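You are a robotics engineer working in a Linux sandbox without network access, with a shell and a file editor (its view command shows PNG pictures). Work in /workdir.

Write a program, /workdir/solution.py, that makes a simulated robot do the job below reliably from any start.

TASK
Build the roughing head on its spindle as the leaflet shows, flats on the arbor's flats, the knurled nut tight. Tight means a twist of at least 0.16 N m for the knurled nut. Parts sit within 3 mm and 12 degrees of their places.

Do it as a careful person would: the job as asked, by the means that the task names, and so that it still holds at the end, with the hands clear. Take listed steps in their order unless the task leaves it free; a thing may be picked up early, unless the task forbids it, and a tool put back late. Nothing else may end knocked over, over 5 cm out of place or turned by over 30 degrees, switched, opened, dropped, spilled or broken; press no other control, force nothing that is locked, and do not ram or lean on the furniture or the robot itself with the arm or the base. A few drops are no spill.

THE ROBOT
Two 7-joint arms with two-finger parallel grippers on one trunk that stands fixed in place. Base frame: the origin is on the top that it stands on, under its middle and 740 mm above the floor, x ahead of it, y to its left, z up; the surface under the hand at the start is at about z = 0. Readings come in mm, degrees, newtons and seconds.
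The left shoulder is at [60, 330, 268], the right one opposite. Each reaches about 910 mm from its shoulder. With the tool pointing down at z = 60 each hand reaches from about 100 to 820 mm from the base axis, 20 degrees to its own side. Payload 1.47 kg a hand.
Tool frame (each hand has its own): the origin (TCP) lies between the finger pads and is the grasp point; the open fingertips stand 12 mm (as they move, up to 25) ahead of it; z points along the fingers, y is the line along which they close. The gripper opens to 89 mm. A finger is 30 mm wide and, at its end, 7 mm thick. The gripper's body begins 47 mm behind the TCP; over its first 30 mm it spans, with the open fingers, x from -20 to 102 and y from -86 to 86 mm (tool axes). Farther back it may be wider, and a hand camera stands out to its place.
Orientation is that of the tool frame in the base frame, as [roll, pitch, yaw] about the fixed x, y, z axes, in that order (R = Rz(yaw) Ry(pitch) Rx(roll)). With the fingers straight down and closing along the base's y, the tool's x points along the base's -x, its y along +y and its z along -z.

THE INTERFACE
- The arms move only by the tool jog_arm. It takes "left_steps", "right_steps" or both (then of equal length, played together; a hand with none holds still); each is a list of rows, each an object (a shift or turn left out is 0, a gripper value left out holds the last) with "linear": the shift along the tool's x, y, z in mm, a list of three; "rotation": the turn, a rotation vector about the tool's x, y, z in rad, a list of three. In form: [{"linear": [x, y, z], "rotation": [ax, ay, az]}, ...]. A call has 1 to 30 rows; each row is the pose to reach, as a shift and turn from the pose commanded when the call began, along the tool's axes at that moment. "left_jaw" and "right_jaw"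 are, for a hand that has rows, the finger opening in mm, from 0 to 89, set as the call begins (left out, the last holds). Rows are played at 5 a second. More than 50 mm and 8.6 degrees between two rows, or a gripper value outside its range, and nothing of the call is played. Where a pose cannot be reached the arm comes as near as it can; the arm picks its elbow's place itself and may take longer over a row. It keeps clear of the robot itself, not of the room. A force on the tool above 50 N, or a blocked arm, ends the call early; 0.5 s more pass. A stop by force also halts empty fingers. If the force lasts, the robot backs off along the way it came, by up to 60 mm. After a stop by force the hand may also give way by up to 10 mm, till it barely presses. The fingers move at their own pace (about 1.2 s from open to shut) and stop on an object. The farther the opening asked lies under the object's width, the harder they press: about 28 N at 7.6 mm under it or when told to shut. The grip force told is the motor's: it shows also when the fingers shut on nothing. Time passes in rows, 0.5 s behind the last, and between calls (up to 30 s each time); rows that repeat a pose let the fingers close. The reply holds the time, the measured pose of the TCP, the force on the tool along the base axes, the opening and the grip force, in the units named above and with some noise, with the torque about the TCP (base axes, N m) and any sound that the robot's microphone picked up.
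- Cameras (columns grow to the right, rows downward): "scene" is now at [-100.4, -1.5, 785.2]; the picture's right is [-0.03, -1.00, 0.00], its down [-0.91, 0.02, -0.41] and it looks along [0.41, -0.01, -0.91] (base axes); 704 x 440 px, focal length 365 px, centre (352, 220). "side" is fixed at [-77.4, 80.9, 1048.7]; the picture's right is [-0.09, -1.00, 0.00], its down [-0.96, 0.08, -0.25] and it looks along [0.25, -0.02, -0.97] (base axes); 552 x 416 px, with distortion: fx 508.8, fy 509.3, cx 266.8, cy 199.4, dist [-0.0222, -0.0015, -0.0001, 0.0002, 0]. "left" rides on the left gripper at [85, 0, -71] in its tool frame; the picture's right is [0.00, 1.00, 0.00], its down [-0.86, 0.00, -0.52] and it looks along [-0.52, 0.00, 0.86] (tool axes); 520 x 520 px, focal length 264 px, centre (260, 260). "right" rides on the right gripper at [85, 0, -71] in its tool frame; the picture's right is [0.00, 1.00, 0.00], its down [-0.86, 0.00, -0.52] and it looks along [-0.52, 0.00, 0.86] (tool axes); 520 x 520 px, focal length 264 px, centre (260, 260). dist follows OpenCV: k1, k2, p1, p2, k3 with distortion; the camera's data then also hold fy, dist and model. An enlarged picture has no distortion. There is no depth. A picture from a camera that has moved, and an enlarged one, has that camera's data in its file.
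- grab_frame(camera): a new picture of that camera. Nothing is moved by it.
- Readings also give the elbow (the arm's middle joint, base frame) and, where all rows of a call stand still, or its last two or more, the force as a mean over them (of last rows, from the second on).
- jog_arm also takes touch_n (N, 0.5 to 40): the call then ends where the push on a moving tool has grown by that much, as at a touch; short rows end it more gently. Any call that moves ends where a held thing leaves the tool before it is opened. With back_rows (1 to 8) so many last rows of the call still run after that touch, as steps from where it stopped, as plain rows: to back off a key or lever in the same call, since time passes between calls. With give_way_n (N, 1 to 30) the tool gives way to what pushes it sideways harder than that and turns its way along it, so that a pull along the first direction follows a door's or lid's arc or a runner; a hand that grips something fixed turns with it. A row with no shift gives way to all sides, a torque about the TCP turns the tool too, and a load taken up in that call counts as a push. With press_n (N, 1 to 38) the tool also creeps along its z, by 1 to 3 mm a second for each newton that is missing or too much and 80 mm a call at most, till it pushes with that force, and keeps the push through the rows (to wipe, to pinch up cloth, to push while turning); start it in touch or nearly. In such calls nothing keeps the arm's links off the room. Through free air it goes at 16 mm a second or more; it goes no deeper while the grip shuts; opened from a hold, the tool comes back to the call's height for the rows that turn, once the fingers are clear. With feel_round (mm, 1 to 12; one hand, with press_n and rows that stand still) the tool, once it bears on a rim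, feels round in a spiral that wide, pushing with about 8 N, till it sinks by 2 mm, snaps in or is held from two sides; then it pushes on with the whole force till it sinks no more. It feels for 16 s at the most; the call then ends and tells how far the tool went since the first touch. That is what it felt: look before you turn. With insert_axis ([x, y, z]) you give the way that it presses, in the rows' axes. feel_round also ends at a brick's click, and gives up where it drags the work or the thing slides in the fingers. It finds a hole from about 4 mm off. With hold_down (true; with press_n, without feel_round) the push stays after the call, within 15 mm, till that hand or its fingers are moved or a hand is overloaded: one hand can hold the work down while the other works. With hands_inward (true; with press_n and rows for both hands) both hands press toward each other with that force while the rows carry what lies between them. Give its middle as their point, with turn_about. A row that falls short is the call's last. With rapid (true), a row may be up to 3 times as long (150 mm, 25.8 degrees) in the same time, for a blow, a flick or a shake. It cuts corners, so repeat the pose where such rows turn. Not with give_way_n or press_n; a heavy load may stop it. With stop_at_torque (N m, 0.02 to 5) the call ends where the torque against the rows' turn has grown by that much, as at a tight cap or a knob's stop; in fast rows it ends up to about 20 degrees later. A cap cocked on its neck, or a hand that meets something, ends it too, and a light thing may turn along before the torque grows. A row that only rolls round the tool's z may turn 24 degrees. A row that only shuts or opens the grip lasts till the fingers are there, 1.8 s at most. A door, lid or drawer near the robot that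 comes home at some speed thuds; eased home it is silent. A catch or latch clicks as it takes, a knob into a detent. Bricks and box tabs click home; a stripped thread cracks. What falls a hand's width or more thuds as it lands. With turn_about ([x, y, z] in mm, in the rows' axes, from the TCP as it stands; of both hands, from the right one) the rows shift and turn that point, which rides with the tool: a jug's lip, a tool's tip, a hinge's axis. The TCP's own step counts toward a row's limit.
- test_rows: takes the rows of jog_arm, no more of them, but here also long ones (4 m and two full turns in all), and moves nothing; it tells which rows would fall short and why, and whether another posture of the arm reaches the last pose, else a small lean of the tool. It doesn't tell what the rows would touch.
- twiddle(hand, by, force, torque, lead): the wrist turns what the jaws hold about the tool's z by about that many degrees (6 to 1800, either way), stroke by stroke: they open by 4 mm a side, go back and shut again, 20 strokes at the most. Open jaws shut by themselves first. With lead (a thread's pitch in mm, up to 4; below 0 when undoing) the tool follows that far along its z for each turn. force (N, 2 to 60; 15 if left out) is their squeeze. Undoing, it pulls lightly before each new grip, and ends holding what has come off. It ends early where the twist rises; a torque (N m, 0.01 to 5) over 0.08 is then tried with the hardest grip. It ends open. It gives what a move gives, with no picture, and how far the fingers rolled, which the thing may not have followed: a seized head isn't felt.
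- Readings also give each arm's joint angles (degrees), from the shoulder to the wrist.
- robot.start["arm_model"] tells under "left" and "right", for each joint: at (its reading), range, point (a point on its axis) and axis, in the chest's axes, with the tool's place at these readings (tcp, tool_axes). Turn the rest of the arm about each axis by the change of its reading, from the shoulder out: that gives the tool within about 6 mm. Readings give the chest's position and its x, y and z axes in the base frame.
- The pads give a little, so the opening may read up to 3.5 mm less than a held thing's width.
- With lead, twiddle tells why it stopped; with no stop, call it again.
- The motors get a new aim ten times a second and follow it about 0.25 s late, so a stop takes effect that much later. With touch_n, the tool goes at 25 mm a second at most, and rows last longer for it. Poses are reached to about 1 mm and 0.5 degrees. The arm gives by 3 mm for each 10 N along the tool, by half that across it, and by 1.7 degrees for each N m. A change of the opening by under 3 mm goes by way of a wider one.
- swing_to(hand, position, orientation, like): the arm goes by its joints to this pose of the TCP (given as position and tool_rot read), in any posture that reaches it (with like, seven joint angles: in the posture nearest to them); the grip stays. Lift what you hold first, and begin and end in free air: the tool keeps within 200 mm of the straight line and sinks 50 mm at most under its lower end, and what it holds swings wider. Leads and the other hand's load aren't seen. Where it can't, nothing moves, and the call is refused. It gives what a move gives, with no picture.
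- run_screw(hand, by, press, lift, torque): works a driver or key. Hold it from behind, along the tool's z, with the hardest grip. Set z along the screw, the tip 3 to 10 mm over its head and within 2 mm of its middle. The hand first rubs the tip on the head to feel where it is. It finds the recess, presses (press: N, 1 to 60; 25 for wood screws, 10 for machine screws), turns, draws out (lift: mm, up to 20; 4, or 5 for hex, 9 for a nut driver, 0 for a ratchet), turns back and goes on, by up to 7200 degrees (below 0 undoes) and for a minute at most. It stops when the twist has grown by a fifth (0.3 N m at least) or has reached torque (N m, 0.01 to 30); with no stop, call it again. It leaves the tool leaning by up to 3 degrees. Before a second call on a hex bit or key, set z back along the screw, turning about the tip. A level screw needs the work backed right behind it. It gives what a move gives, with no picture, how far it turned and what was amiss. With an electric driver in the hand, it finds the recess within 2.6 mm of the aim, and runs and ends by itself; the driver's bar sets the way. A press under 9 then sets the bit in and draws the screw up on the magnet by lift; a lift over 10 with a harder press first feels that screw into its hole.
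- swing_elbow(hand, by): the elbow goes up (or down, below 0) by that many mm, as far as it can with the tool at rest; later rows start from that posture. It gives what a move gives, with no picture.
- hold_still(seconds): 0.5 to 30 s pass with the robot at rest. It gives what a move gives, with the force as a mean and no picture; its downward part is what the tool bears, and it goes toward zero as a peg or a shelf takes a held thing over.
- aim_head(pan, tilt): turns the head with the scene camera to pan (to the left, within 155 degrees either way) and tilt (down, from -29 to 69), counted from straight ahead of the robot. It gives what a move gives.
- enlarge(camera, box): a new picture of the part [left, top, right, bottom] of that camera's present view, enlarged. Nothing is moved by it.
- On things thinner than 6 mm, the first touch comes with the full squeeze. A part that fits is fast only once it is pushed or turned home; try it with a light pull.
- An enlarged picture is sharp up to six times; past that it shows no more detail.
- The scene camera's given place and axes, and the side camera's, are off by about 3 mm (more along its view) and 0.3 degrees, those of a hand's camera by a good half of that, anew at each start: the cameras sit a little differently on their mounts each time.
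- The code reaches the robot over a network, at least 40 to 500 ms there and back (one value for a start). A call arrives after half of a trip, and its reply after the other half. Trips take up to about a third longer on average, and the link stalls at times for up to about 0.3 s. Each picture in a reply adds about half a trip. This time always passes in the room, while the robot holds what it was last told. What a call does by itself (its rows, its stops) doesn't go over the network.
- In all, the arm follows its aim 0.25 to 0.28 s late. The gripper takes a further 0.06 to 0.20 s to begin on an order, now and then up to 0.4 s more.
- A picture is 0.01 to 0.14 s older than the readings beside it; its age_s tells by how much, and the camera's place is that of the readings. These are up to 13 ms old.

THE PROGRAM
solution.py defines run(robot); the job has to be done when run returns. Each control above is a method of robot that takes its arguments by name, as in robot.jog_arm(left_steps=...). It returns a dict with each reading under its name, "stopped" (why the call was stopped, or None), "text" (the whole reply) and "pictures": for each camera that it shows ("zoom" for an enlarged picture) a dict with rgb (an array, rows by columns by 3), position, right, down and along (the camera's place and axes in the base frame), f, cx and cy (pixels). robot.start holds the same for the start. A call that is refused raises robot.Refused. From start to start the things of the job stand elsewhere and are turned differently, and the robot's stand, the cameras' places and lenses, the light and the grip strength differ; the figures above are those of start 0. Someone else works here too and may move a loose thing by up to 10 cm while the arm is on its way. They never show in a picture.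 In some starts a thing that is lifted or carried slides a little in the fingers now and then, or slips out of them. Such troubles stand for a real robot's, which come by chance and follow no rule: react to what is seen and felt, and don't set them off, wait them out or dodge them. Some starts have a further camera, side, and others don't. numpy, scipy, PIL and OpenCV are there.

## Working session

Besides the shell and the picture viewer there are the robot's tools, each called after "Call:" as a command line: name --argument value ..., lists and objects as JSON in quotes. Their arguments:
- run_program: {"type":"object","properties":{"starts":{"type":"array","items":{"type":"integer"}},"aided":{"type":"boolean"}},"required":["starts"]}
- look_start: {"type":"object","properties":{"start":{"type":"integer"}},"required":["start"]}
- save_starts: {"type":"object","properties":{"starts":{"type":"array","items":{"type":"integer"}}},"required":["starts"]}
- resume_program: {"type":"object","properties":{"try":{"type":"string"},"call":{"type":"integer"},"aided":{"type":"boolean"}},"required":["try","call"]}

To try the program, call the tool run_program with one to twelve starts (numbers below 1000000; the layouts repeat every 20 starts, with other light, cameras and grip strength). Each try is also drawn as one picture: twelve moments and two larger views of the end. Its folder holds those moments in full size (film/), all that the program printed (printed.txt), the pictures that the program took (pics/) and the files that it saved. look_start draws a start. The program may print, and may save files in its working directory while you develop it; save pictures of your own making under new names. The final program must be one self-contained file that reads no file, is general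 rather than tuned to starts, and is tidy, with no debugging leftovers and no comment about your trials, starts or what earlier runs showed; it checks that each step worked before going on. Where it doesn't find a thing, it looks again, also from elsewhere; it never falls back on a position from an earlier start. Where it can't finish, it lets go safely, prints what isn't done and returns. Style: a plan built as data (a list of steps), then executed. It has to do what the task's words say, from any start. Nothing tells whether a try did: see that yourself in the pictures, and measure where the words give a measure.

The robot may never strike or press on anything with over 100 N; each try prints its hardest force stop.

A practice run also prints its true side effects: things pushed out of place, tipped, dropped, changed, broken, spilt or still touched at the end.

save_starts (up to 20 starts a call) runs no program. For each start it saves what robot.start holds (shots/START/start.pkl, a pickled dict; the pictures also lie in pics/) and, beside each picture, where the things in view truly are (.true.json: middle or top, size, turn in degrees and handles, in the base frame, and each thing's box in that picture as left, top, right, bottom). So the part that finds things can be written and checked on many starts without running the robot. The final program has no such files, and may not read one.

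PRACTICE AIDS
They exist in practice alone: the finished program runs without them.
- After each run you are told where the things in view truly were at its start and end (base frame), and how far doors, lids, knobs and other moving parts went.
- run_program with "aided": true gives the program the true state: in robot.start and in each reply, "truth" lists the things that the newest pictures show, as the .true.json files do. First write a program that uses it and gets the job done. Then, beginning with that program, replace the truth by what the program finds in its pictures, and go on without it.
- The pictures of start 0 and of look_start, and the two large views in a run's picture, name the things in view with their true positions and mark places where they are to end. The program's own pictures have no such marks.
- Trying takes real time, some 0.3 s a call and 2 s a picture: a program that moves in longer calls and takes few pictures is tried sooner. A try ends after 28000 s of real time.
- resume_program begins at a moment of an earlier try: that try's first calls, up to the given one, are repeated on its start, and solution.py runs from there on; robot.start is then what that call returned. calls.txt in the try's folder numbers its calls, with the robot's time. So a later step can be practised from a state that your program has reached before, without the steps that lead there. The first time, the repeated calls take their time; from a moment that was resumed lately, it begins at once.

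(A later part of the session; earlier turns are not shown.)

```bash
cd /workdir && cat src/00_head.py src/10_view.py src/12_parts.py
```

```text
"""Builds the roughing head on its spindle: two flanges, two wire wheels and the knurled nut.

Lengths are in mm, angles in degrees, and places in the base frame unless a name says otherwise.
"""
from dataclasses import dataclass
from itertools import product

import cv2
import numpy as np
from scipy.optimize import least_squares
from scipy.spatial.transform import Rotation


# ------------------------------------------------------------------ the job

@dataclass(frozen=True)
class Part:
    name: str
    radius: float
    height: float
    face: float     # radius of the flat top face
    seat: float     # height of its underside in the finished head
    tint: tuple     # its blueness and redness against the table
    keyed: bool = True      # a disc with two flats in its bore and both faces alike; else the nut

    @property
    def drums(self):
        """Its cylinders as (radius, top, bottom), from its top face down; the fingers take the first."""
        if self.keyed:
            return [(self.radius, 0.0, -self.height)]
        return [(self.radius, 0.0, COLLAR_HEIGHT - self.height), (COLLAR_RADIUS, COLLAR_HEIGHT - self.height, -self.height)]

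    def middle(self, frame):
        """The middle of its rim. A part's frame lies in the middle of its top face, with x along the bore's flats."""
        return frame.outer([0, 0, self.drums[0][2] / 2])

    def lowest(self, frame):
        slope = np.hypot(*frame.axes[:2, 2])
        return min(frame.outer([0, 0, z])[2] - radius * slope for radius, *ends in self.drums for z in ends)


COLLAR_RADIUS, COLLAR_HEIGHT = 9.0, 5.0     # under the nut
BACK_FLANGE = Part("back flange", 22.0, 11.0, 21.43, 70.0, (0.74, -0.40))
STEEL_WHEEL = Part("steel wire wheel", 29.0, 13.0, 17.5, 81.0, (0.15, -0.04))
BRASS_WHEEL = Part("brass wire wheel", 29.0, 13.0, 17.5, 94.0, (-0.90, 0.21))
FRONT_FLANGE = Part("front flange", 18.0, 11.0, 17.4, 107.5, (-0.46, 0.89))
NUT = Part("knurled nut", 15.0, 16.0, 14.8, 119.0, (0.06, 0.0), keyed=False)
PARTS = (BACK_FLANGE, STEEL_WHEEL, BRASS_WHEEL, FRONT_FLANGE, NUT)


# ------------------------------------------------------------------ geometry

UP = np.array([0.0, 0.0, 1.0])


def wrap(angle, period=360.0):
    return (angle + period / 2) % period - period / 2


def heading(angle):
    a = np.radians(angle)
    return np.stack([np.cos(a), np.sin(a), 0 * a], -1)


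def bearing(vector):
    return np.degrees(np.arctan2(vector[1], vector[0]))


def turn(rotvec):
    return Rotation.from_rotvec(rotvec, degrees=True).as_matrix()


def at_height(point, z):
    return np.array([point[0], point[1], z], float)


def apart(a, b):
    """Distance on the table."""
    return float(np.hypot(a[0] - b[0], a[1] - b[1]))


def within(points, place, radius):
    return np.hypot(points[..., 0] - place[0], points[..., 1] - place[1]) < radius


@dataclass
class Frame:
    origin: np.ndarray
    axes: np.ndarray

    @staticmethod
    def level(point, yaw):
        return Frame(np.array(point, float), turn(UP * yaw))

    @property
    def yaw(self):
        return bearing(self.axes[:, 0])

    @property
    def tilt(self):
        return np.degrees(np.arccos(np.clip(self.axes[2, 2], -1, 1)))

    def outer(self, points):
        return self.origin + np.asarray(points, float) @ self.axes.T

    def inner(self, points):
        return (np.asarray(points, float) - self.origin) @ self.axes

    def __matmul__(self, other):
        return Frame(self.outer(other.origin), self.axes @ other.axes)

    def inverse(self):
        return Frame(-self.origin @ self.axes, self.axes.T)

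    def shifted(self, by):
        return Frame(self.origin + by, self.axes)

    def resembles(self, other, distance, angle):
        turned = np.degrees(Rotation.from_matrix(self.axes.T @ other.axes).magnitude())
        return np.linalg.norm(self.origin - other.origin) < distance and turned < angle

    def nudged(self, change):
        """This frame after a shift (three values) and a turn (three more) along its own axes."""
        return self @ Frame(np.asarray(change[:3], float), turn(change[3:6]))


# ------------------------------------------------------------------ pictures

class View:
    """A picture with the camera that took it."""

    def __init__(self, picture, mount=np.zeros(6)):
        self.rgb = np.asarray(picture["rgb"], np.uint8)
        self.f, self.centre = picture["f"], np.array([picture["cx"], picture["cy"]]) - 0.5
        axes = np.column_stack([picture["right"], picture["down"], picture["along"]])
        self.told = Frame(np.array(picture["position"], float), Rotation.from_matrix(axes).as_matrix())
        self.camera = self.told.nudged(mount)
        self.smooth = cv2.GaussianBlur(self.rgb.astype(np.float32), (0, 0), 0.7)
        self.log = np.log(self.smooth + 8.0)

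    def pixels(self, points, camera=None):
        local = (camera or self.camera).inner(points)
        return self.centre + self.f * local[..., :2] / np.maximum(local[..., 2:], 1e-3)

    def shows(self, pixels, margin=1.0):
        size = np.array(self.rgb.shape[1::-1]) - 1 - margin
        return np.all((pixels >= margin) & (pixels <= size), -1)

    def colours(self, points):
        """Log colours at a 2-D array of points, and which of them lie in the picture."""
        pixels = np.clip(self.pixels(points), -9.0, 9999.0).astype(np.float32)
        return cv2.remap(self.log, pixels, None, cv2.INTER_LINEAR, borderMode=cv2.BORDER_REPLICATE), self.shows(pixels)


def table_grid(xs, ys, z):
    x, y = np.meshgrid(xs, ys, indexing="ij")
    return np.stack([x, y, np.full_like(x, z)], -1)


# Patterns are lists of (x, y, z, r, g, b): a spot in the thing's own frame and its rough colour.
PAPER, INK, NAVY, METAL = (200, 200, 200), (70, 70, 72), (32, 33, 52), (150, 148, 148)
BOARD_LEAN, BOARD_HALF_WIDTH, BOARD_TOP, BOARD_DEPTH = 28.0, 210.0, 265.0, 193.0


def on_board(across, up, colour):
    lean = np.radians(BOARD_LEAN)
    return (up * np.sin(lean), -across, up * np.cos(lean), *colour)


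LEAFLET_PATTERN = np.array(
    [on_board(*spot) for spot in (
        (-150, 190, (50, 50, 60)), (-64, 210, (35, 60, 110)), (-38, 210, (35, 60, 110)), (49, 231, INK),
        (149, 231, (150, 105, 40)), (-150, 80, (135, 40, 40)), (-150, 25, (165, 145, 95)), (-50, 81, (110, 110, 108)),
        (-50, 35, (180, 115, 115)), (50, 57, (50, 50, 60)), (50, 100, (115, 70, 40)), (115, 70, (115, 110, 105)),
        (187, 70, (115, 110, 105)), (150, 54, (150, 105, 45)), (150, 86, (150, 105, 45)), (-114, 131, (135, 40, 40)))]
    + [on_board(across, up, PAPER) for across in (-190, -108, -88, -8, 14, 90) for up in (95, 235)]
    + [on_board(across, up, PAPER) for across, up in (
        (-150, 125), (-60, 120), (-100, 40), (-5, 25), (90, 20), (150, 20), (150, 118), (-195, 50), (110, 235), (190, 235))])

SPINDLE_PATTERN = np.array(
    [(x, y, 35, *NAVY) for x in (-28, 28) for y in (-24, -12, 12, 24)]
    + [(x, y, 35, *NAVY) for x in (-18, 18) for y in (-25, 25)]
    + [(*(18 * heading(a)[:2]), 60, *METAL) for a in range(0, 360, 45)]
    + [(x, y, 6, *METAL) for x in (-52, -44, 44, 52) for y in (-18, 0, 18)]
    + [(x, y, 6, *METAL) for x in (-30, -10, 10, 30) for y in (-40, 40)], float)


def find_pattern(views, pattern, xs, ys, yaws, count=1):
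    """The places where a pattern fits best, as (score, frame); each view adds its correlation."""
    step = xs[1] - xs[0]
    pad = int(np.hypot(pattern[:, 0], pattern[:, 1]).max() / step) + 2
    wide = [np.arange(-pad, len(axis) + pad) * step + axis[0] for axis in (xs, ys)]
    wanted = np.log(pattern[:, 3:] + 8.0)
    wanted = (wanted - wanted.mean(0)).astype(np.float32)
    scores = np.zeros((len(yaws), len(xs), len(ys)), np.float32)
    for view in views:
        layers = {z: view.colours(table_grid(*wide, z)) for z in set(pattern[:, 2])}
        for score, yaw in zip(scores, yaws):
            total = squares = product = seen = 0
            cells = np.rint(pattern[:, :3] @ turn(UP * yaw).T / step).astype(int) + pad
            for (i, j, _), z, colour in zip(cells, pattern[:, 2], wanted):
                window = np.s_[i:i + len(xs), j:j + len(ys)]
                found = layers[z][0][window]
                total, squares, product = total + found, squares + found * found, product + found * colour
                seen = seen + layers[z][1][window]
            spread = (squares - total * total / len(pattern)).sum(-1) + 0.1 * len(pattern)
            match = product.sum(-1) / np.sqrt(spread * (wanted ** 2).sum())
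            score += np.where(seen > 0.7 * len(pattern), np.maximum(match, 0) ** 3, 0)
    best = []
    for _ in range(count):
        k, i, j = np.unravel_index(scores.argmax(), scores.shape)
        best.append((float(scores[k, i, j]), Frame.level([xs[i], ys[j], 0], yaws[k])))
        scores[:, max(i - 10, 0):i + 11, max(j - 10, 0):j + 11] = 0
    return best


def find_leaflet(views):
    """The middle of the leaflet's foot, with x pointing into the board."""
    return find_pattern(views, LEAFLET_PATTERN, np.arange(250, 720, 6.0), np.arange(-450, 450, 6.0),
                        np.arange(-78, 79, 3.0))[0]


def find_spindles(views):
    """Likely places of the spindle, with x along its plate and so along the arbor's flats."""
    return find_pattern(views, SPINDLE_PATTERN, np.arange(100, 600, 4.0), np.arange(-500, 500, 4.0),
                        np.arange(0, 180, 10.0), count=3)


SIGHT_STEP, SIGHT_HEIGHT = 2.0, 11.0


def ring(layer, radius, count=12):
    """The layer as seen from each cell at `count` points on a circle round it."""
    reach = int(radius / SIGHT_STEP) + 1
    wide = cv2.copyMakeBorder(layer, reach, reach, reach, reach, cv2.BORDER_REPLICATE)
    cells = np.rint(heading(np.arange(count) * 360 / count)[:, :2] * radius / SIGHT_STEP).astype(int) + reach
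    return np.array([wide[i:i + layer.shape[0], j:j + layer.shape[1]] for i, j in cells])


def shades(colours):
    """Lightness, blueness and redness of log colours."""
    r, g, b = np.moveaxis(colours, -1, 0)
    return (r + g + b) / 3, b - (r + g) / 2, r - g


def table_contrast(view, xs, ys):
    """How the picture, laid on the table, differs from the table round about, and where it shows the table."""
    colours, seen = view.colours(table_grid(xs, ys, SIGHT_HEIGHT))
    small = np.clip((colours[::3, ::3] - 2.0) * 70, 0, 255).astype(np.uint8)
    table = cv2.resize(cv2.medianBlur(np.ascontiguousarray(small), 25), colours.shape[1::-1]) / np.float32(70) + 2.0
    return shades(colours - table), seen


def likeness(part, light, blue, red):
    """For each cell, from 0 to 1: how much it looks like the middle of this part."""
    def quantile(layer, radius, rank):
        return np.sort(ring(layer, radius), 0)[rank]

    off_tint = np.hypot(blue - part.tint[0], red - part.tint[1]) / (0.1 + 0.3 * np.hypot(*part.tint))
    coloured = np.exp(-quantile(off_tint, 0.65 * part.radius, 8) ** 2)
    not_table = np.hypot(np.hypot(blue, red) * 3, light)
    bore = quantile(light, 10, 2) - cv2.erode(cv2.blur(light, (2, 2)), np.ones((2, 2)))
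    if part.keyed:
        body = np.clip(quantile(not_table, 0.8 * part.radius, 1) / 0.55, 0, 1) ** 2
        bore = np.clip(0.3 + bore / 0.5, 0, 1)
        around = quantile(not_table, part.radius + 14, 6)
    else:
        body = np.clip(quantile(not_table, 11, 4) / 0.25, 0.3, 1)
        bore = np.clip(bore / 0.7, 0, 1)
        around = quantile(not_table, part.radius + 10, 7)
    return coloured * body * bore * np.exp(-(around / 0.4) ** 2)


def sight_parts(views, parts, chances, hidden, area=(-120, 700, -700, 700)):
    """For each part its likeliest place on the table, as (score, place)."""
    xs, ys = np.arange(*area[:2], SIGHT_STEP), np.arange(*area[2:], SIGHT_STEP)
    grid = table_grid(xs, ys, 0.0)
    scores = {part: 0 for part in parts}
    for view in views:
        contrast, seen = table_contrast(view, xs, ys)
        seen &= ~hidden(view, grid)
        for part in parts:
            score = likeness(part, *contrast) * seen
            scores[part] = scores[part] + cv2.dilate(score, np.ones((3, 3))) + 0.1 * score
    found = {}
    for part, score in scores.items():
        score = cv2.blur(score, (3, 3)) * chances(part, grid)
        cell = np.unravel_index(score.argmax(), score.shape)
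        found[part] = (float(score[cell]), grid[cell])
    return found
```

```bash
cd /workdir && cat src/14_edges.py src/16_fit.py src/20_room.py
```

```text
# ------------------------------------------------------------------ fitting outlines to pictures
# An outline is an array (n, 2, 3): points on a thing's edges, each with a second one just along the edge.

def arc(radius, z, count, start=0.0, end=360.0, centre=(0.0, 0.0)):
    angles = start + (np.arange(count) + 0.5) * (end - start) / count
    return at_height(centre, z) + radius * heading(angles[:, None] + [0.0, 0.2])


def line(start, end, count):
    shares = (np.arange(count)[:, None] + [0.5, 0.51]) / count
    return np.array(start) + shares[..., None] * np.subtract(end, start)


def edge_normals(pixels):
    along = pixels[..., 1, :] - pixels[..., 0, :]
    return along[..., ::-1] * [1, -1] / (np.linalg.norm(along, axis=-1, keepdims=True) + 1e-9)


def nearest_edges(view, pixels, reach):
    """Across each outline point: the picture's edge, its normal, and whether there is one."""
    normals = edge_normals(pixels)
    offsets = np.arange(-reach - 1.0, reach + 1.01, 0.5)
    across = pixels[:, :1] + offsets[:, None] * normals[:, None]
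    along = normals[:, None, ::-1] * [1, -1]
    profile = sum(cv2.remap(view.smooth, (across + k * along).astype(np.float32), None, cv2.INTER_CUBIC)
                  for k in (-2, -1, 0, 1, 2)) / 5
    slope = np.linalg.norm(profile[:, 2:] - profile[:, :-2], axis=-1)
    peaks = (slope[:, 1:-1] >= slope[:, :-2]) & (slope[:, 1:-1] >= slope[:, 2:])
    merit = np.sqrt(slope[:, 1:-1]) * peaks * np.exp(-(offsets[2:-2] / reach) ** 2)
    best, rows = merit.argmax(1) + 1, np.arange(len(pixels))
    before, top, after = (slope[rows, best + k] for k in (-1, 0, 1))
    offset = offsets[best + 1] + 0.25 * np.clip((after - before) / (2 * top - before - after + 1e-6), -1, 1)
    found = (merit.max(1) > 1.5) & view.shows(pixels[:, 0], reach + 3)
    return pixels[:, 0] + offset[:, None] * normals, normals, found


def edge_support(view, outlines, shifts, grain):
    """For each of the outlines, moved by each of the shifts: from 0 to 1, how well it lies along edges."""
    blur = 0.6 * grain * view.f / np.linalg.norm(outlines[0][0, 0] - view.camera.origin)
    soft = cv2.GaussianBlur(view.log, (0, 0), max(blur, 0.8))
    dx, dy = (cv2.Sobel(soft, cv2.CV_32F, *way) * max(blur, 0.8) / 8 for way in ((1, 0), (0, 1)))
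    slope = np.sqrt((dx * dx + dy * dy).sum(-1))
    doubled = np.dstack([(dx * dx - dy * dy).sum(-1), (2 * dx * dy).sum(-1)]) / (slope * (slope + 0.05) + 1e-9)[..., None]
    doubled, support = doubled.astype(np.float32), []
    offsets = (shifts @ view.camera.axes).T[..., None].astype(np.float32)
    for outline in outlines:
        nx, ny = edge_normals(view.pixels(outline)).T.astype(np.float32)
        x, y, z = view.camera.inner(outline[:, 0]).T[:, None].astype(np.float32) + offsets
        scale, (cx, cy) = np.float32(view.f) / np.maximum(z, 10), view.centre.astype(np.float32)
        found = cv2.remap(doubled, cx + scale * x, cy + scale * y, cv2.INTER_LINEAR)
        support.append(np.maximum(found[..., 0] * (nx * nx - ny * ny) + found[..., 1] * (2 * nx * ny), 0).mean(1))
    return np.array(support)


def level_shifts(reach, step, heights=(0.0,)):
    span = np.arange(-reach, reach + step / 2, step)
    return np.stack(np.meshgrid(span, span, heights), -1).reshape(-1, 3)


def fit_outlines(views, project, guess, spread, reaches, tolerance=1.5):
    """Adjusts the values so that the outlines, as project(values) draws them in each view, lie on edges.

    Returns the values and, for each view, which outline points met an edge."""
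    values = guess = np.array(guess, float)
    for reach in reaches:
        edges = [nearest_edges(view, pixels, reach) for view, pixels in zip(views, project(values))]

        def gaps(trial):
            return [((pixels[:, 0] - edge) * normals).sum(-1)
                    for pixels, (edge, normals, _) in zip(project(trial), edges)]

        def misfit(trial):
            gap = np.concatenate([gap[found] for gap, (_, _, found) in zip(gaps(trial), edges)])
            soft = max(0.6, reach / 6)
            return np.r_[np.sign(gap) * soft * np.sqrt(np.log1p((gap / soft) ** 2)), (trial - guess) / spread]

        values = least_squares(misfit, values, x_scale=spread, max_nfev=15).x
    return values, [found & (np.abs(gap) < tolerance) for gap, (_, _, found) in zip(gaps(values), edges)]


# ------------------------------------------------------------------ measuring a part

BORE_RADIUS, BORE_FLAT, NUT_BORE = 6.55, 5.1, 4.3
LEVEL = 6.0     # a part that tilts by less lies flat


def bore_outline(part):
    if not part.keyed:
        return arc(NUT_BORE, 0, 32)
    corner = np.degrees(np.arcsin(BORE_FLAT / BORE_RADIUS)) - 5
    x = np.sqrt(BORE_RADIUS ** 2 - BORE_FLAT ** 2) - 0.5
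    return np.concatenate([arc(BORE_RADIUS, 0, 8, end - corner, end + corner) for end in (0, 180)]
                          + [line((-x, y, 0), (x, y, 0), 8) for y in (-BORE_FLAT, BORE_FLAT)])


def along_flats(view, frame):
    """The frame turned so that the bore's flats, averaged along its x, come out sharpest."""
    across = np.arange(-0.8, 0.81, 0.05)
    strips = table_grid(np.arange(-3.4, 3.41, 0.1), np.r_[across - BORE_FLAT, across + BORE_FLAT], 0.0)
    turned = [frame @ Frame.level([0, 0, 0], yaw) for yaw in np.arange(-9, 9.1, 0.25)]
    profiles = np.array([view.colours(trial.outer(strips))[0].mean(0) for trial in turned])
    sharpness = (np.diff(profiles.reshape(len(turned), 2, -1, 3), axis=2) ** 2).sum((2, 3))
    return turned[np.sqrt(sharpness).sum(1).argmax()]


def fit_part(view, part, about, reach, heights=(0.0,)):
    """The part's frame, looked for within `reach` of a frame and at these heights over it, or None."""
    face, bore = arc(part.face, 0, 48), bore_outline(part)
    shifts = level_shifts(reach, 0.7, heights) @ about.axes.T
    rims = edge_support(view, [about.outer(face)], shifts, 0.7)[0]
    likely = np.argsort(-rims)[:300]
    yaws = np.arange(0, 180, 7.5) if part.keyed else [0.0]
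    turned = [about @ Frame.level([0, 0, 0], yaw) for yaw in yaws]
    support = rims[likely] + edge_support(view, [frame.outer(bore) for frame in turned], shifts[likely], 0.7)
    k, n = np.unravel_index(support.argmax(), support.shape)
    rough, outline = turned[k].shifted(shifts[likely[n]]), np.concatenate([face, bore])
    grain = view.f / np.linalg.norm(rough.origin - view.camera.origin)
    change, (met,) = fit_outlines([view], lambda change: [view.pixels(rough.nudged(change).outer(outline))], np.zeros(6),
                                  np.array([2, 2, 3, 3, 3, 8]),
                                  [max(3.0, grain * mm) for mm in (1.0, 0.6, 0.35, 0.25)], max(1.5, 0.3 * grain))
    fit_part.last = (rough.nudged(change), outline, met, support.max())  # DEV
    frame = rough.nudged(change)
    if met[:len(face)].mean() < 0.5 or met[len(face):].mean() < 0.65:
        return None
    if part.keyed:
        return along_flats(view, frame)
    collar = edge_support(view, [frame.outer(arc(COLLAR_RADIUS, 0, 32))], level_shifts(0.5, 0.5), 0.5).max()
    fit_part.collar = collar  # DEV
    return frame if collar < 0.2 else None


def fit_lying_part(view, part, place):
    """The frame of a part that lies about here, flat on the table and right way up, or None."""
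    frame = fit_part(view, part, Frame.level(place, 0), 11)
    if frame is None or abs(frame.origin[2] - part.height) > 5 or frame.tilt > LEVEL:
        return None
    ray = frame.origin - view.camera.origin
    return Frame.level(frame.origin + ray * (part.height - frame.origin[2]) / ray[2], frame.yaw)


def solid_outline(part, frame, eye):
    """The edges of a part that show from a point, in the part's frame."""
    eye = frame.inner(eye)
    bore = (BORE_RADIUS + BORE_FLAT) / 2 if part.keyed else NUT_BORE
    face = 0.0 if eye[2] > 0 else -part.height
    pieces = [arc(radius, face, 14) for radius in (bore, part.face) if radius < part.radius - 3]
    for radius, top, bottom in part.drums:
        pieces += [arc(radius, z, int(radius) + 12) for z in (top, bottom)]
        for side in (-1, 1):
            edge = radius * heading(bearing(eye) + side * np.degrees(np.arccos(min(radius / apart(eye, (0, 0)), 1))))
            pieces.append(line(at_height(edge, top), at_height(edge, bottom), int((top - bottom) / 3)))
    outline = np.concatenate(pieces)
    ray = (eye - outline[:, :1]) / np.linalg.norm(eye)
    x, y, z = np.moveaxis(outline[:, :1] + np.linspace(1, 30, 30)[:, None] * ray, -1, 0)
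    hidden = sum((np.hypot(x, y) < radius) & (bottom < z) & (z < top) for radius, top, bottom in part.drums)
    return outline[~hidden.any(1)]


def solid_merit(views, part, frames, shifts, grain):
    """For each frame, moved by each shift: how much of the pictures' edges the part would explain there."""
    merit = 0
    for view in views:
        outlines = [frame.outer(solid_outline(part, frame, view.camera.origin)) for frame in frames]
        merit += (edge_support(view, outlines, shifts, grain) - 0.2) * np.sqrt([[len(outline) / 64] for outline in outlines])
    return merit / len(views)


def refine_solid(views, part, frame):
    grain = views[0].f / np.linalg.norm(frame.origin - views[0].camera.origin)
    for reaches in ((3.0, 2.0), (1.3, 0.8)):
        outlines = [solid_outline(part, frame, view.camera.origin) for view in views]

        def project(change):
            return [view.pixels(frame.nudged(change).outer(outline)) for view, outline in zip(views, outlines)]

        frame = frame.nudged(fit_outlines(views, project, np.zeros(6), np.array([4, 4, 4, 12, 12, 0.1]),
                                          [max(3.0, grain * mm) for mm in reaches])[0])
    return frame


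def fit_tumbled_part(views, part, place):
    """The frame of a part that lies, leans or stands anyhow about here, or None."""
    frames = []
    for tilt in range(0, 91 if part.keyed else 181, 15):
        for towards in np.linspace(0, 360, int(24 * np.sin(np.radians(tilt))) + 1, endpoint=False):
            frame = Frame(np.zeros(3), turn(tilt * heading(towards)))
            frames.append(frame.shifted(at_height(place - part.middle(frame), -part.lowest(frame))))
    shifts = level_shifts(24, 2.0, (0.0, 4.0, 8.0))
    merit = solid_merit(views, part, frames, shifts, part.radius / 10)
    frames = [refine_solid(views, part, frames[k].shifted(shifts[merit[k].argmax()])) for k in np.argsort(-merit.max(1))[:8]]
    merit = np.mean([solid_merit([view], part, frames, level_shifts(1, 0.5), 0.8).max(1) for view in views], 0)
    merit *= [-3 < part.lowest(frame) < 15 for frame in frames]
    fit_tumbled_part.last = sorted(zip(merit, frames), key=lambda fit: -fit[0])  # DEV
    frame = frames[merit.argmax()]
    if part.keyed and frame.tilt > 90:
        frame = frame.nudged([0, 0, -part.height, 180, 0, 0])
    return frame if merit.max() > 0.2 else None


# ------------------------------------------------------------------ measuring the spindle

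SHOULDER, ARBOR_TIP = 117.0, 133.8      # heights where the flats end and where the thread ends
THREAD_START = 126.5                    # the nut's underside where its thread takes
THREAD_PITCH = 1.25
NUT_TORQUE = 0.28                       # N m, with a margin over the 0.16 that counts as tight


def spindle_outline(eye):
    """The spindle's edges that show from a point in its frame."""
    pieces = [arc(21.8, 56.2, 30, bearing(eye) + 100, bearing(eye) + 260), arc(11.55, 70.0, 30), arc(2.95, ARBOR_TIP, 16)]
    for side in (-1, 1):
        pieces += [line((-55, 43.9 * side, 7.8), (55, 43.9 * side, 7.8), 16),
                   line((58.95 * side, -40, 7.8), (58.95 * side, 40, 7.8), 12)]
        pieces += [arc(4.75, 9.7, 12, centre=(48.8 * side, y)) for y in (-33.85, 33.85)]
    outline = np.concatenate(pieces)
    start = outline[:, :1]
    x, y, z = np.moveaxis(start + np.linspace(0.003, 0.6, 120)[:, None] * (eye - start), -1, 0)
    hidden = (np.abs(x) < 34) & (np.abs(y) < 31) & (z < 36)
    for radius, top, above in ((21, 57, 60), (25, 60, 40), (11, 69, 69), (6.5, 132, 100)):
        hidden |= (np.hypot(x, y) < radius) & (z < top) & (start[..., 2] < above)
    return outline[~hidden.any(1)]


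def fit_spindle(views, place):
    """From views all round the bare spindle: its frame and how the camera sits on its mount, or None."""
    shifts, turned = level_shifts(15, 1.0), [Frame.level(place, yaw) for yaw in np.arange(0, 180, 2.0)]
    support = np.array([edge_support(view, [frame.outer(spindle_outline(frame.inner(view.told.origin))) for frame in turned],
                                     shifts, 1.0) for view in views])
    k = support.max(2).sum(0).argmax()
    seen = [turned[k].shifted(shift) for shift in shifts[support[:, k].argmax(1)]]
    outlines = [spindle_outline(turned[k].inner(view.told.origin)) for view in views]
    marks = [view.pixels(frame.outer(outline[:, 0])) for view, frame, outline in zip(views, seen, outlines)]

    def project(values):
        frame = Frame.level(at_height(values, 0), values[2])
        return [view.pixels(frame.outer(outline), view.told.nudged(values[3:])) for view, outline in zip(views, outlines)]

    guess = np.r_[np.mean([frame.origin for frame in seen], 0)[:2], seen[0].yaw, np.zeros(6)]
    spread = np.array([5, 5, 3, 2, 2, 2, 0.25, 0.25, 0.25])
    guess = least_squares(lambda values: np.r_[np.concatenate([(pixels[:, 0] - mark).ravel() / 20 for pixels, mark in zip(
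        project(values), marks)]), values[3:] / spread[3:]], guess, x_scale=spread).x
    values, met = fit_outlines(views, project, guess, spread, (7, 5, 4, 3, 3))
    fit_spindle.last = (values, met, project(values))  # DEV
    if min(share.mean() for share in met) < 0.65:
        return None
    return Frame.level(at_height(values, 0), values[2]), values[3:]


def height_on_arbor(view, part, spindle):
    """How high the underside of this part is on the arbor, or None if its top face doesn't show there."""
    towards = bearing(view.camera.origin - spindle.origin)
    heights = np.arange(part.seat - 4, ARBOR_TIP + 2, 0.25)
    radii = [part.face] if part.keyed else [part.face, NUT_BORE]
    rims = [np.concatenate([arc(radius, part.height, 60, towards - 155, towards + 155, middle) for radius in radii])
            for middle in spindle.origin + np.linspace(-0.8, 0.8, 5)[:, None] * heading(towards + 90)]
    face = arc(part.face - 3, part.height, 24, towards - 140, towards + 140, spindle.origin)[:, 0]
    _, blue, red = shades(view.colours(face + UP * heights[:, None, None])[0] - np.median(view.log, (0, 1)))
    tinted = np.hypot(blue - part.tint[0], red - part.tint[1]) < 0.3 + 0.3 * np.hypot(*part.tint)
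    support = edge_support(view, rims, UP * heights[:, None], 0.5).max(0) * (tinted.mean(1) > 0.7)
    height_on_arbor.last = heights[support.argmax()], support.max(), support[np.abs(heights - heights[support.argmax()]) > 3].max()  # DEV
    return heights[support.argmax()] if support.max() > 0.2 else None


# ------------------------------------------------------------------ the hand and what stands in its way

CARRY_HEIGHT = 185.0        # the TCP's height at which a held part clears the arbor
WRIST = 247.0               # from the TCP back to the wrist
NEAREST, FARTHEST = 220.0, 750.0        # the wrist's reach from its arm's base
LEANS = (0, 8, 14, 20, 26, 32, 38, -8, -14, -20, -26, -32, -38)      # of the tool in a grasp
MOST_SLANT = 66.0           # of a held part that the hand can still lay flat
ELBOW_ROOM = 420.0          # that an arm needs round its base
BENCH_RADIUS = 490.0        # about as far as the bench reaches round the spindle
OPEN_GROUND = np.array([330.0, 0.0, 0.0])       # where neither arm is near the robot's body


def fingertips(opening):
    """How far the fingertips stand ahead of the TCP."""
    return np.interp(opening, (30, 36, 44, 58, 70, 89), (25.1, 24.6, 23.8, 21.5, 18.6, 12.7))


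def hand_points(opening):
    tip = fingertips(opening)
    fingers = [(x, side * (opening / 2 + out), tip - back) for side in (-1, 1) for x in (-15, 0, 15)
               for out, back in ((0, 0), (8, 0), (12, 25), (26, 45))]
    links = [(x, y, z) for x in (-20, 0, 20) for y in np.linspace(-86, 86, 9) for z in (-47, -77)]
    body = [(x, y, z) for x in (-40, 40) for y in np.linspace(-62, 62, 7) for z in (-77, -120)]
    camera = [(x, y, z) for x in (62, 82, 102) for y in (-21, 0, 21) for z in (-57, -78, -100)]
    wrist = [(*60 * heading(a)[:2], z) for a in range(0, 360, 45) for z in (-170, -WRIST)]
    return np.array(fingers + links + body + camera + wrist, float)


def hand_pose(point, yaw, lean=0.0):
    """The tool pointing down, its x towards `yaw`, with its top leaning that way."""
    return Frame(np.array(point, float), turn(UP * yaw) @ turn([0, lean, 0]) @ np.diag([1.0, -1.0, -1.0]))


def grasp_pose(part, frame, yaw, lean=0.0):
    """The tool with its fingertips round a part's rim, just clear of what the part rests on."""
    hand, middle = hand_pose([0, 0, 0], yaw, lean), part.middle(frame)
    off_middle = lean * (0.27 if frame.tilt < LEVEL else 0.1)
    tip_height = max(part.lowest(frame) + 1 + (15 - abs(off_middle)) * np.sin(np.radians(abs(lean))),
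                     middle[2] - (2.5 if LEVEL < abs(wrap(frame.tilt, 180)) < 45 else 7.5))
    return hand.shifted(at_height(middle, tip_height) - hand.outer([off_middle, 0, fingertips(2 * part.radius)]))


def slant(held):
    """How far the axis of a part, given in the tool's frame, is turned from upright towards the tool's x."""
    return wrap(np.degrees(np.arctan2(held.axes[0, 2], -held.axes[2, 2])) - 45) + 45


def laying_lean(held):
    """The tool's lean that puts a held part down so that it settles right way up, or else stands on its rim."""
    turned = slant(held)
    if abs(turned) <= MOST_SLANT:
        return np.clip(-turned, -40, 40)
    return np.clip(np.copysign(90, turned) - turned, -72, 40)


def drawn_back(pose, height):
    """The pose drawn back along the fingers, but never at a flat angle, till the TCP is at this height."""
    way = at_height(pose.axes[:, 2], min(pose.axes[2, 2], -1.6 * apart(pose.axes[:, 2], (0, 0))))
    return pose.shifted(way * (height - pose.origin[2]) / way[2])


def way_down(pose):
    return [drawn_back(pose, CARRY_HEIGHT), drawn_back(pose, 100), pose]


@dataclass
class Block:
    frame: Frame
    half: tuple
    rounding: float = 0.0       # of its upright edges

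    @staticmethod
    def post(place, radius, top):
        return Block(Frame.level(at_height(place, 0), 0), (radius, radius, top), radius)

    def distance(self, points):
        beyond = np.abs(self.frame.inner(points)) - self.half
        flat, above = beyond[..., :2] + self.rounding, beyond[..., 2]
        aside = np.linalg.norm(np.maximum(flat, 0), axis=-1) + np.minimum(flat.max(-1), 0) - self.rounding
        return np.hypot(np.maximum(aside, 0), np.maximum(above, 0)) + np.minimum(np.maximum(aside, above), 0)


def clearance(blocks, poses, opening):
    points = np.concatenate([pose.outer(hand_points(opening)) for pose in poses])
    return min(block.distance(points).min() for block in blocks)


def spindle_blocks(spindle, built):
    posts = [(24, 60), (13, ARBOR_TIP)] + [(part.radius + 1, part.seat + part.height) for part in built]
    return [Block(spindle, (60, 45, 11)), Block(spindle, (34, 31, 36))] + [Block.post(spindle.origin, *post) for post in posts]


def leaflet_block(leaflet):
    length = BOARD_TOP / np.cos(np.radians(BOARD_LEAN))
    return Block(leaflet.nudged([0, 0, 0, 0, BOARD_LEAN, 0]).nudged([15, 0, length / 2, 0, 0, 0]),
                 (20, BOARD_HALF_WIDTH + 10, length / 2 + 5))


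def wall_block(leaflet, spindle):
    """The bench's back wall stands behind the leaflet, square to the spindle's plate."""
    yaw = leaflet.yaw + wrap(spindle.yaw - leaflet.yaw, 90)
    return Block(Frame.level(leaflet.origin + (BOARD_DEPTH - 10 + 500) * heading(yaw), yaw), (500, 2000, 2000))


def find_bins(view, height=72.0, margin=20.0, step=5.0):
    """Blue bins on the table: the picture is blue both at their foot and at their rim."""
    xs, ys = np.arange(-150, 800, step), np.arange(-800, 800, step)
    blue = True
    for z in (5.0, height - 10):
        colours, seen = view.colours(table_grid(xs, ys, z))
        blue = blue & seen & (colours[..., 2] - colours[..., 0] > 0.65) & (colours[..., 2] - colours[..., 1] > 0.3)
    count, labels = cv2.connectedComponents(cv2.morphologyEx(blue.astype(np.uint8), cv2.MORPH_CLOSE, np.ones((3, 3))))
    patches = [table_grid(xs, ys, 0.0)[labels == k][:, :2].astype(np.float32) for k in range(1, count)]
    boxes = [cv2.minAreaRect(patch) for patch in patches if len(patch) * step ** 2 > 3500]
    return [Block(Frame.level(at_height(middle, 0), yaw), (size[0] / 2 + margin, size[1] / 2 + margin, height))
            for middle, size, yaw in boxes]
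```

```bash
cd /workdir && cat src/30_arm.py src/50_run.py; cat devhook.py
```

```text
# ------------------------------------------------------------------ an arm

FELL_SHORT = "the arm fell short"


class Setback(Exception):
    """Something went wrong that another try may put right."""


class Arm:
    """An arm that works with its elbow up and its wrist near the middle of its range."""

    MOST_TWIST = 150.0      # of the tool's x against the direction from the arm's base

    def __init__(self, robot, name):
        self.robot, self.name, self.reply = robot, name, robot.start
        self.side = 1 if name == "left" else -1
        self.base = at_height(np.add(robot.start["chest position"], robot.start["arm_model"][name]["point"][0]), 0)
        self.camera = View(robot.start["pictures"][name])
        self.lens = self.tool.inverse() @ self.camera.told
        self.mount = np.zeros(6)
        self.rest = None

    def reading(self, key):
        return self.reply[f"{self.name}_{key}"]

    @property
    def tool(self):
        axes = Rotation.from_euler("xyz", self.reading("tool_rot"), degrees=True).as_matrix()
        return Frame(np.array(self.reading("position"), float), axes)

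    @property
    def drift(self):
        """How far the upper arm has rolled out of the working posture."""
        return abs(self.reading("joint angles")[2])

    def azimuth(self, point):
        return bearing(point - self.base)

    def twist(self, pose):
        return wrap(pose.yaw - self.azimuth(pose.origin))

    def spans(self, pose):
        """Whether a pose lies in the arm's range, and neither straight behind its base nor beyond the trunk."""
        wrist = pose.outer([0, 0, -WRIST])
        for point in (pose.origin, wrist):
            inward = -self.side * self.azimuth(point)
            if abs(inward) > 160 or 95 < inward < 120 and apart(point, self.base) > 260:
                return False
        return NEAREST <= apart(wrist, self.base) <= FARTHEST and abs(self.twist(pose)) <= self.MOST_TWIST

    def call(self, control, **arguments):
        """Works a control and tells why it stopped, if it did."""
        self.reply = getattr(self.robot, control)(**arguments)
        return self.reply["stopped"]

    def rows(self, way):
        steps = [self.tool.inverse() @ pose for pose in way]
        return {f"{self.name}_steps": [{"linear": step.origin.tolist(),
                                        "rotation": Rotation.from_matrix(step.axes).as_rotvec().tolist()} for step in steps]}

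    def way(self, start, goal, stride=42.0):
        """Poses that lead to the goal. Between front and back they pass the gap between the trunk and the arm's base."""
        trunk, heights = self.azimuth(np.zeros(3)), (start.origin[2], goal.origin[2])
        if (self.azimuth(start.origin) - trunk) * (self.azimuth(goal.origin) - trunk) > 0 or min(heights) < CARRY_HEIGHT - 10:
            return self.stretch(start, goal, stride)
        gap = hand_pose(self.base + 175 * heading(trunk) + UP * np.mean(heights), trunk + 60 * self.side)
        return self.stretch(start, gap, stride) + self.stretch(gap, goal, stride)

    def stretch(self, start, goal, stride):
        """Poses on the straight line to the goal, but round the robot's body and never through a joint's end stop."""
        shares = np.linspace(0, 1, 401)[:, None]

        def blend(measure):
            return (1 - shares) * measure(start) + shares * measure(goal)

        sweep = self.azimuth(goal.origin) - self.azimuth(start.origin)
        bend = max(abs(sweep) / 140, 1.0)
        chord = (1 - shares) * apart(start.origin, self.base) * heading(0.0) + shares * apart(goal.origin, self.base) * heading(sweep / bend)
        points = self.base + np.linalg.norm(chord, axis=1, keepdims=True) * heading(self.azimuth(start.origin) + bend * bearing(chord.T))
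        points += UP * blend(lambda pose: pose.origin[2])
        for centre, radius in ((np.zeros(3), 190.0), (self.base * [1, -1, 1], 260.0), (self.base, NEAREST), (np.zeros(3), 150.0)):
            least = blend(lambda pose: min(radius, apart(pose.origin, centre)))
            out = (points - centre) * [1, 1, 0]
            points += out * np.maximum(least / np.linalg.norm(out, axis=1, keepdims=True) - 1, 0)
        out = points - self.base
        tilts = blend(lambda pose: Rotation.from_matrix(turn(-UP * pose.yaw) @ pose.axes @ hand_pose(UP, 0).axes).as_rotvec())
        turns = Rotation.from_rotvec(UP * (bearing(out.T)[:, None] + blend(self.twist)), degrees=True) * Rotation.from_rotvec(tilts)
        effort = np.r_[0, np.cumsum(np.maximum(np.linalg.norm(np.diff(out, axis=0), axis=1) / stride,
                                               np.degrees((turns[:-1].inv() * turns[1:]).magnitude()) / 6.5) + 1e-6)]
        marks = np.searchsorted(effort, np.linspace(0, effort[-1], int(effort[-1]) + 2)[1:] - 1e-9)
        return [Frame(self.base + out[k], turns[int(k)].as_matrix() @ hand_pose(UP, 0).axes) for k in marks]

    def reaches(self, *poses):
        """Whether the arm can go through these poses in turn."""
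        way = [pose for start, goal in zip((self.tool, *poses), poses) for pose in self.way(start, goal)]
        picks = np.unique(np.linspace(0, len(way) - 1, 30).round().astype(int))
        try:
            return "fall short" not in self.robot.test_rows(**self.rows([way[k] for k in picks]))["text"]
        except self.robot.Refused:
            return False

    def follow(self, way, jaw=None, **options):
        """Goes through the poses and tells why it stopped, if it did."""
        if jaw is not None:
            options[f"{self.name}_jaw"] = float(jaw)
        for first in range(0, len(way), 24):
            rows = way[first:first + 24]
            stopped = self.call("jog_arm", **self.rows(rows), **options)
            if stopped and "left the tool" in stopped:
                raise Setback("the part slipped out of the fingers")
            if stopped:
                return stopped
            if "press_n" not in options and not self.tool.resembles(rows[-1], 6, 4):
                return FELL_SHORT
        return None

    def move(self, goal, jaw=None):
        stopped = self.follow(self.way(self.tool, goal), jaw)
        if stopped == FELL_SHORT:
            stopped = self.follow(self.way(self.tool, goal), jaw)
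        if stopped:
            raise Setback(f"the {self.name} hand didn't get to its place: {stopped}")

    def shift_to(self, point):
        """Goes straight to a point without turning, and tells why it stopped, if it did."""
        rows = int(np.linalg.norm(point - self.tool.origin) / 42) + 1
        return self.follow([Frame(step, self.tool.axes) for step in np.linspace(self.tool.origin, point, rows + 1)[1:]])

    def settle(self, goal, tolerance):
        """Goes to the goal and takes out what is left of the error."""
        for _ in range(3):
            if np.linalg.norm(self.tool.origin - goal.origin) > tolerance:
                self.move(goal)

    def press(self, force, seconds, **options):
        return self.follow([self.tool] * int(5 * seconds), press_n=force, **options)

    def feel_along(self, goal, force, stride):
        """Goes towards the goal till the tool meets something, and tells whether it stopped short."""
        return self.follow(self.way(self.tool, goal, stride), touch_n=force)

    def set_jaw(self, opening):
        self.follow([self.tool] * 3, opening)
        return self.reading("opening")

    def rise(self, height=CARRY_HEIGHT):
        """Draws the hand back up, and unwinds a wrist that is more than half a turn from straight ahead."""
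        goal = drawn_back(self.tool, height).origin
        for _ in range(5):
            if self.tool.origin[2] < height - 6 and self.shift_to(goal) == FELL_SHORT and self.tool.origin[2] > 60:
                goal = goal + 35 * heading(bearing(OPEN_GROUND - goal))
        if self.tool.origin[2] < height - 6:
            raise Setback(f"the {self.name} hand can't rise")
        roll = self.side * self.reading("joint angles")[6]
        if abs(roll - self.twist(self.tool)) > 180:
            self.follow([self.tool.nudged([0, 0, 0, 0, 0, np.sign(roll) * turned]) for turned in range(15, 151, 15)])

    def swing(self, pose):
        """Goes by the joints into the working posture, and tells whether it got there."""
        like = [-self.side * self.azimuth(pose.origin), -40, 0, 110, 0, 110, self.side * self.twist(pose)]
        angles = Rotation.from_matrix(pose.axes).as_euler("xyz", degrees=True)
        try:
            self.call("swing_to", hand=self.name, position=pose.origin.tolist(), orientation=angles.tolist(),
                      like=[float(angle) for angle in like])
        except self.robot.Refused:
            return False
        return np.linalg.norm(self.tool.origin - pose.origin) < 10

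    def look(self, point=None, radius=0.0):
        """A picture from the hand's camera: the whole one, or enlarged to this radius round a point."""
        if point is None:
            return View(self.robot.grab_frame(camera=self.name)["pictures"][self.name], self.mount)
        camera, size = (self.tool @ self.lens).nudged(self.mount), self.camera.rgb.shape[0]
        width = int(np.clip(2 * radius * self.camera.f / max(camera.inner(point)[2], 1.0), size / 6 + 1, size))
        left, top = np.clip(self.camera.pixels(point, camera) - width / 2, 0, size - width).astype(int).tolist()
        zoom = self.robot.enlarge(camera=self.name, box=[left, top, left + width, top + width])
        return View(zoom["pictures"]["zoom"], self.mount)


# ------------------------------------------------------------------ the plan

PLAN = [
    ("find the spindle and the parts", Job.survey),
    ("measure the spindle", Job.measure_spindle),
    ("seat the back flange", Job.put_on, BACK_FLANGE),
    ("seat the steel wire wheel", Job.put_on, STEEL_WHEEL),
    ("seat the brass wire wheel", Job.put_on, BRASS_WHEEL),
    ("seat the front flange", Job.put_on, FRONT_FLANGE),
    ("start the knurled nut", Job.put_on, NUT),
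    ("tighten the knurled nut", Job.tighten, NUT),
    ("take the hands clear", Job.withdraw),
]
ATTEMPTS = 14
REMEDIES = [Job.recover, Job.recover, Job.recover, Job.let_go]


def run(robot):
    job = Job(robot)
    for number, (_, *work) in enumerate(PLAN):
        for _ in range(ATTEMPTS):
            if job.attempt(*work):
                break
            any(job.attempt(remedy) for remedy in REMEDIES)
        else:
            job.attempt(Job.withdraw)
            print("Not done: " + "; ".join(step[0] for step in PLAN[number:]))
            return
    print("The roughing head is built and its nut is tight.")


# ================= DEV
import pickle, time, traceback
np.set_printoptions(suppress=True, precision=2, linewidth=200)
LOG = []
import io
BUF = io.StringIO(); _print = print
def print(*a, **k): _print(*a, file=BUF, **k)
_vi = View.__init__
def _view_init(self, picture, mount=np.zeros(6)):
    _vi(self, picture, mount); self.pic, self.mnt = {k: v for k, v in picture.items() if k != 'rgb'}, mount
    self.pic['jpg'] = cv2.imencode('.png', self.rgb)[1]
View.__init__ = _view_init
def _pk(a):
    if isinstance(a, View): return ('view', a.pic, a.mnt)
    if isinstance(a, Frame): return ('frame', a.origin, a.axes)
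    if isinstance(a, Part): return ('part', a.name)
    if isinstance(a, (list, tuple)): return [_pk(b) for b in a]
    return None if callable(a) else a
def _fr(f): return None if f is None else '%s yaw %.1f tilt %s' % (f.origin, f.yaw, np.degrees(f.axes[:2, 2]))
_fp, _fs, _sp = fit_part, fit_spindle, sight_parts
def fit_part(view, part, *a, **k):
    r = _fp(view, part, *a, **k); LOG.append(('fit_part', _pk([view, part, *a]), k, _pk(r))); G, o, met, sup = fit_part.last
    print('   FIT#%d' % (len(LOG) - 1), part.name, _fr(r), 'met %.2f %.2f sup %.2f' % (met[:48].mean(), met[48:].mean(), sup), '' if part.keyed else 'collar %.2f' % getattr(fit_part, 'collar', -1), '' if r else _fr(G)); return r
def fit_spindle(*a):
    r = _fs(*a); LOG.append(('fit_spindle', _pk(a), {}, _pk(r))); x, m, _ = fit_spindle.last
    print('   SPINDLE#%d' % (len(LOG) - 1), a[1], x, np.array([k.mean() for k in m])); return r
def sight_parts(views, parts, *a, **k):
    r = _sp(views, parts, *a, **k); LOG.append(('sight', _pk([views, parts]), dict(k, state=pickle.dumps(_pk([JOB[0].spindle, JOB[0].leaflet, JOB[0].built, list(JOB[0].places), list(JOB[0].places.values())]))), dict(SEEN)))
    print('   SIGHT#%d' % (len(LOG) - 1), *['%s %.2f %s%s' % (p.name[:5], s, q[:2].round(), ' WRONG %s' % [SEEN[p.name]['centre'], SEEN[p.name]['tilt']] if p.name in SEEN and apart(SEEN[p.name]['centre'], q) > 20 and s > 0.1 else '') for p, (s, q) in r.items()]); return r
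_ft = fit_tumbled_part
TRUTH = {}
def fit_tumbled_part(views, part, place):
    r = _ft(views, part, place); t = TRUTH.get(part.name); LOG.append(('tumbled', _pk([views, part, place]), {'truth': t}, _pk(r)))
    m, g = fit_tumbled_part.last[0]
    print('TUMBLED#%d' % (len(LOG) - 1), part.name[:5], 'm%.2f' % m, g.outer([0, 0, -part.height / 2]).round(), 'tilt %.0f' % g.tilt, t and (t['centre'], t['tilt']), '' if r else 'NONE'); return r
class Spy:
    def __init__(self, robot): self._r, self.start, self.Refused = robot, robot.start, robot.Refused
    def __getattr__(self, name):
        def f(**k):
            r = getattr(self._r, name)(**k); t = r.get('truth') or []
            if name in ('enlarge', 'grab_frame'):
                SEEN.clear(); SEEN.update({x['name']: x for x in (t['things'] if isinstance(t, dict) else t)}); TRUTH.update(SEEN)
            return r
        return f
SEEN = {}
_call = Arm.call
N = [0]
def _dev_call(self, control, **a):
    t0 = self.tool; r = _call(self, control, **a); rows = a.get(self.name + '_steps'); err = ''
    if rows:
        e = self.tool.origin - t0.outer(rows[-1]['linear']); err = 'e%s' % e.round(1)
        err += ' J%d/%d/%d' % tuple(self.reading('joint angles')[:3])
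        if np.abs(e).max() > 6 and not r and 'press_n' not in a or self.tool.axes[2, 2] > -0.6: err += ' JOINTS %s' % self.reading('joint angles')
    extra = [l for l in self.reply['text'].split('\n') if l and not l.startswith(('time', 'left_', 'right_', 'chest', 'head p', 'stopped')) and 'joints allow' not in l]
    t = ' '.join(str(x) for x in ['%5.1f %s %s n%d' % (self.reply['time'], self.name[0], control[:5].replace('jog_a', ''), len(rows or ())), *['%s=%g' % (k.replace(self.name + '_', '')[:5], round(v, 2)) for k, v in a.items() if not isinstance(v, (list, str))],
          self.tool.origin.round(1), 'tw%.0f' % self.twist(self.tool), err, 'F%s' % np.round(self.reading('ft_force')).astype(int), 'T%.2f' % self.reading('torque')[2], 'o%.1f' % self.reading('opening'), (r or ''), *extra])
    for x, y in (("the force on the tool changed by as much as was asked; the commanded pose now lies on the row's line, as far along as the tool got", 'TOUCH'), ('; the commanded pose is now the measured one', ''), ('stopped in row', 'STOP'), (' (%s hand)' % self.name, ''), ('the %s tool went since the first touch' % self.name, 'went'), ('it sank and bears again, or is held from two sides', 'SANK')): t = t.replace(x, y)
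    print(' ', ' '.join(t.split()).replace('[ ', '['))
    return r
_ha = height_on_arbor
def height_on_arbor(*a):
    r = _ha(*a); LOG.append(('height', _pk(a), {}, r)); print('   HEIGHT#%d' % (len(LOG) - 1), a[1].name, r, np.array(height_on_arbor.last)); return r
Arm.call = _dev_call
_re = Arm.reaches
WHY = []
def _dev_reaches(self, *p):
    tr = self.robot.test_rows; got = []
    class R:
        Refused = self.robot.Refused
        def test_rows(_, **a):
            try: r = tr(**a)
            except R.Refused as e: got.append('REFUSED %s' % e); raise
            got.append(r['text']); return r
    robot, self.robot = self.robot, R()
    try: r = _re(self, *p)
    finally: self.robot = robot
    if not r:
        print('x%s%.0f/%.0f' % (self.name[0], self.twist(p[-1]), np.degrees(np.arccos(min(1, -p[-1].axes[2, 2])))), end=' ')
        WHY.append('%.1f %s from %s tw%.0f J%s to %s tw%.0f: %s' % (self.reply['time'], self.name, self.tool.origin.round(), self.twist(self.tool), self.reading('joint angles'), p[-1].origin.round(), self.twist(p[-1]), got))
    return r
Arm.reaches = _dev_reaches
def _trace(name):
    f = getattr(Job, name)
    def g(self, *a, **k):
        name in ('choose_grasp', 'measure_held') or print('>', name, *[getattr(x, 'name', '') for x in a]); before = self.held; r = f(self, *a, **k)
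        if name == 'choose_grasp' and r: print('   grasp', self.arm.name, 'yaw %.0f lean %d' % r, a[1].origin, 'tilt %.0f' % a[1].tilt)
        if name == 'measure_held': print('   held', r.origin, 'was', before[1].origin, 'dyaw %.1f' % wrap((before[1].inverse() @ r).yaw, 180), 'tilt', np.degrees(r.axes[:2, 2]))
        return r
    setattr(Job, name, g)
_oi = Job.__init__
def _job_init(self, robot): _oi(self, robot); JOB.append(self)
JOB = []; Job.__init__ = _job_init
for _n in 'survey measure_spindle search choose_grasp grip measure_held set_down put_on lift_off recover tighten'.split():
    if hasattr(Job, _n): _trace(_n)
_run = run
def run(robot):
    try: _run(Spy(robot))
    except Exception: print(traceback.format_exc())
    finally:
        pickle.dump(LOG, open('log.pkl', 'wb')); open('trace.txt', 'w').write(BUF.getvalue()); open('why.txt', 'w').write('\n'.join(WHY))
        keep = [l[:110] for l in BUF.getvalue().split('\n') if 'forced' not in l and l.startswith(('DROP', 'TUMBLED', 'Setback', 'Not done', 'The rough', 'Traceback', 'Error')) or 'Error' in l]
        _print('\n'.join(keep), 'cpu %.0f' % time.process_time())
```

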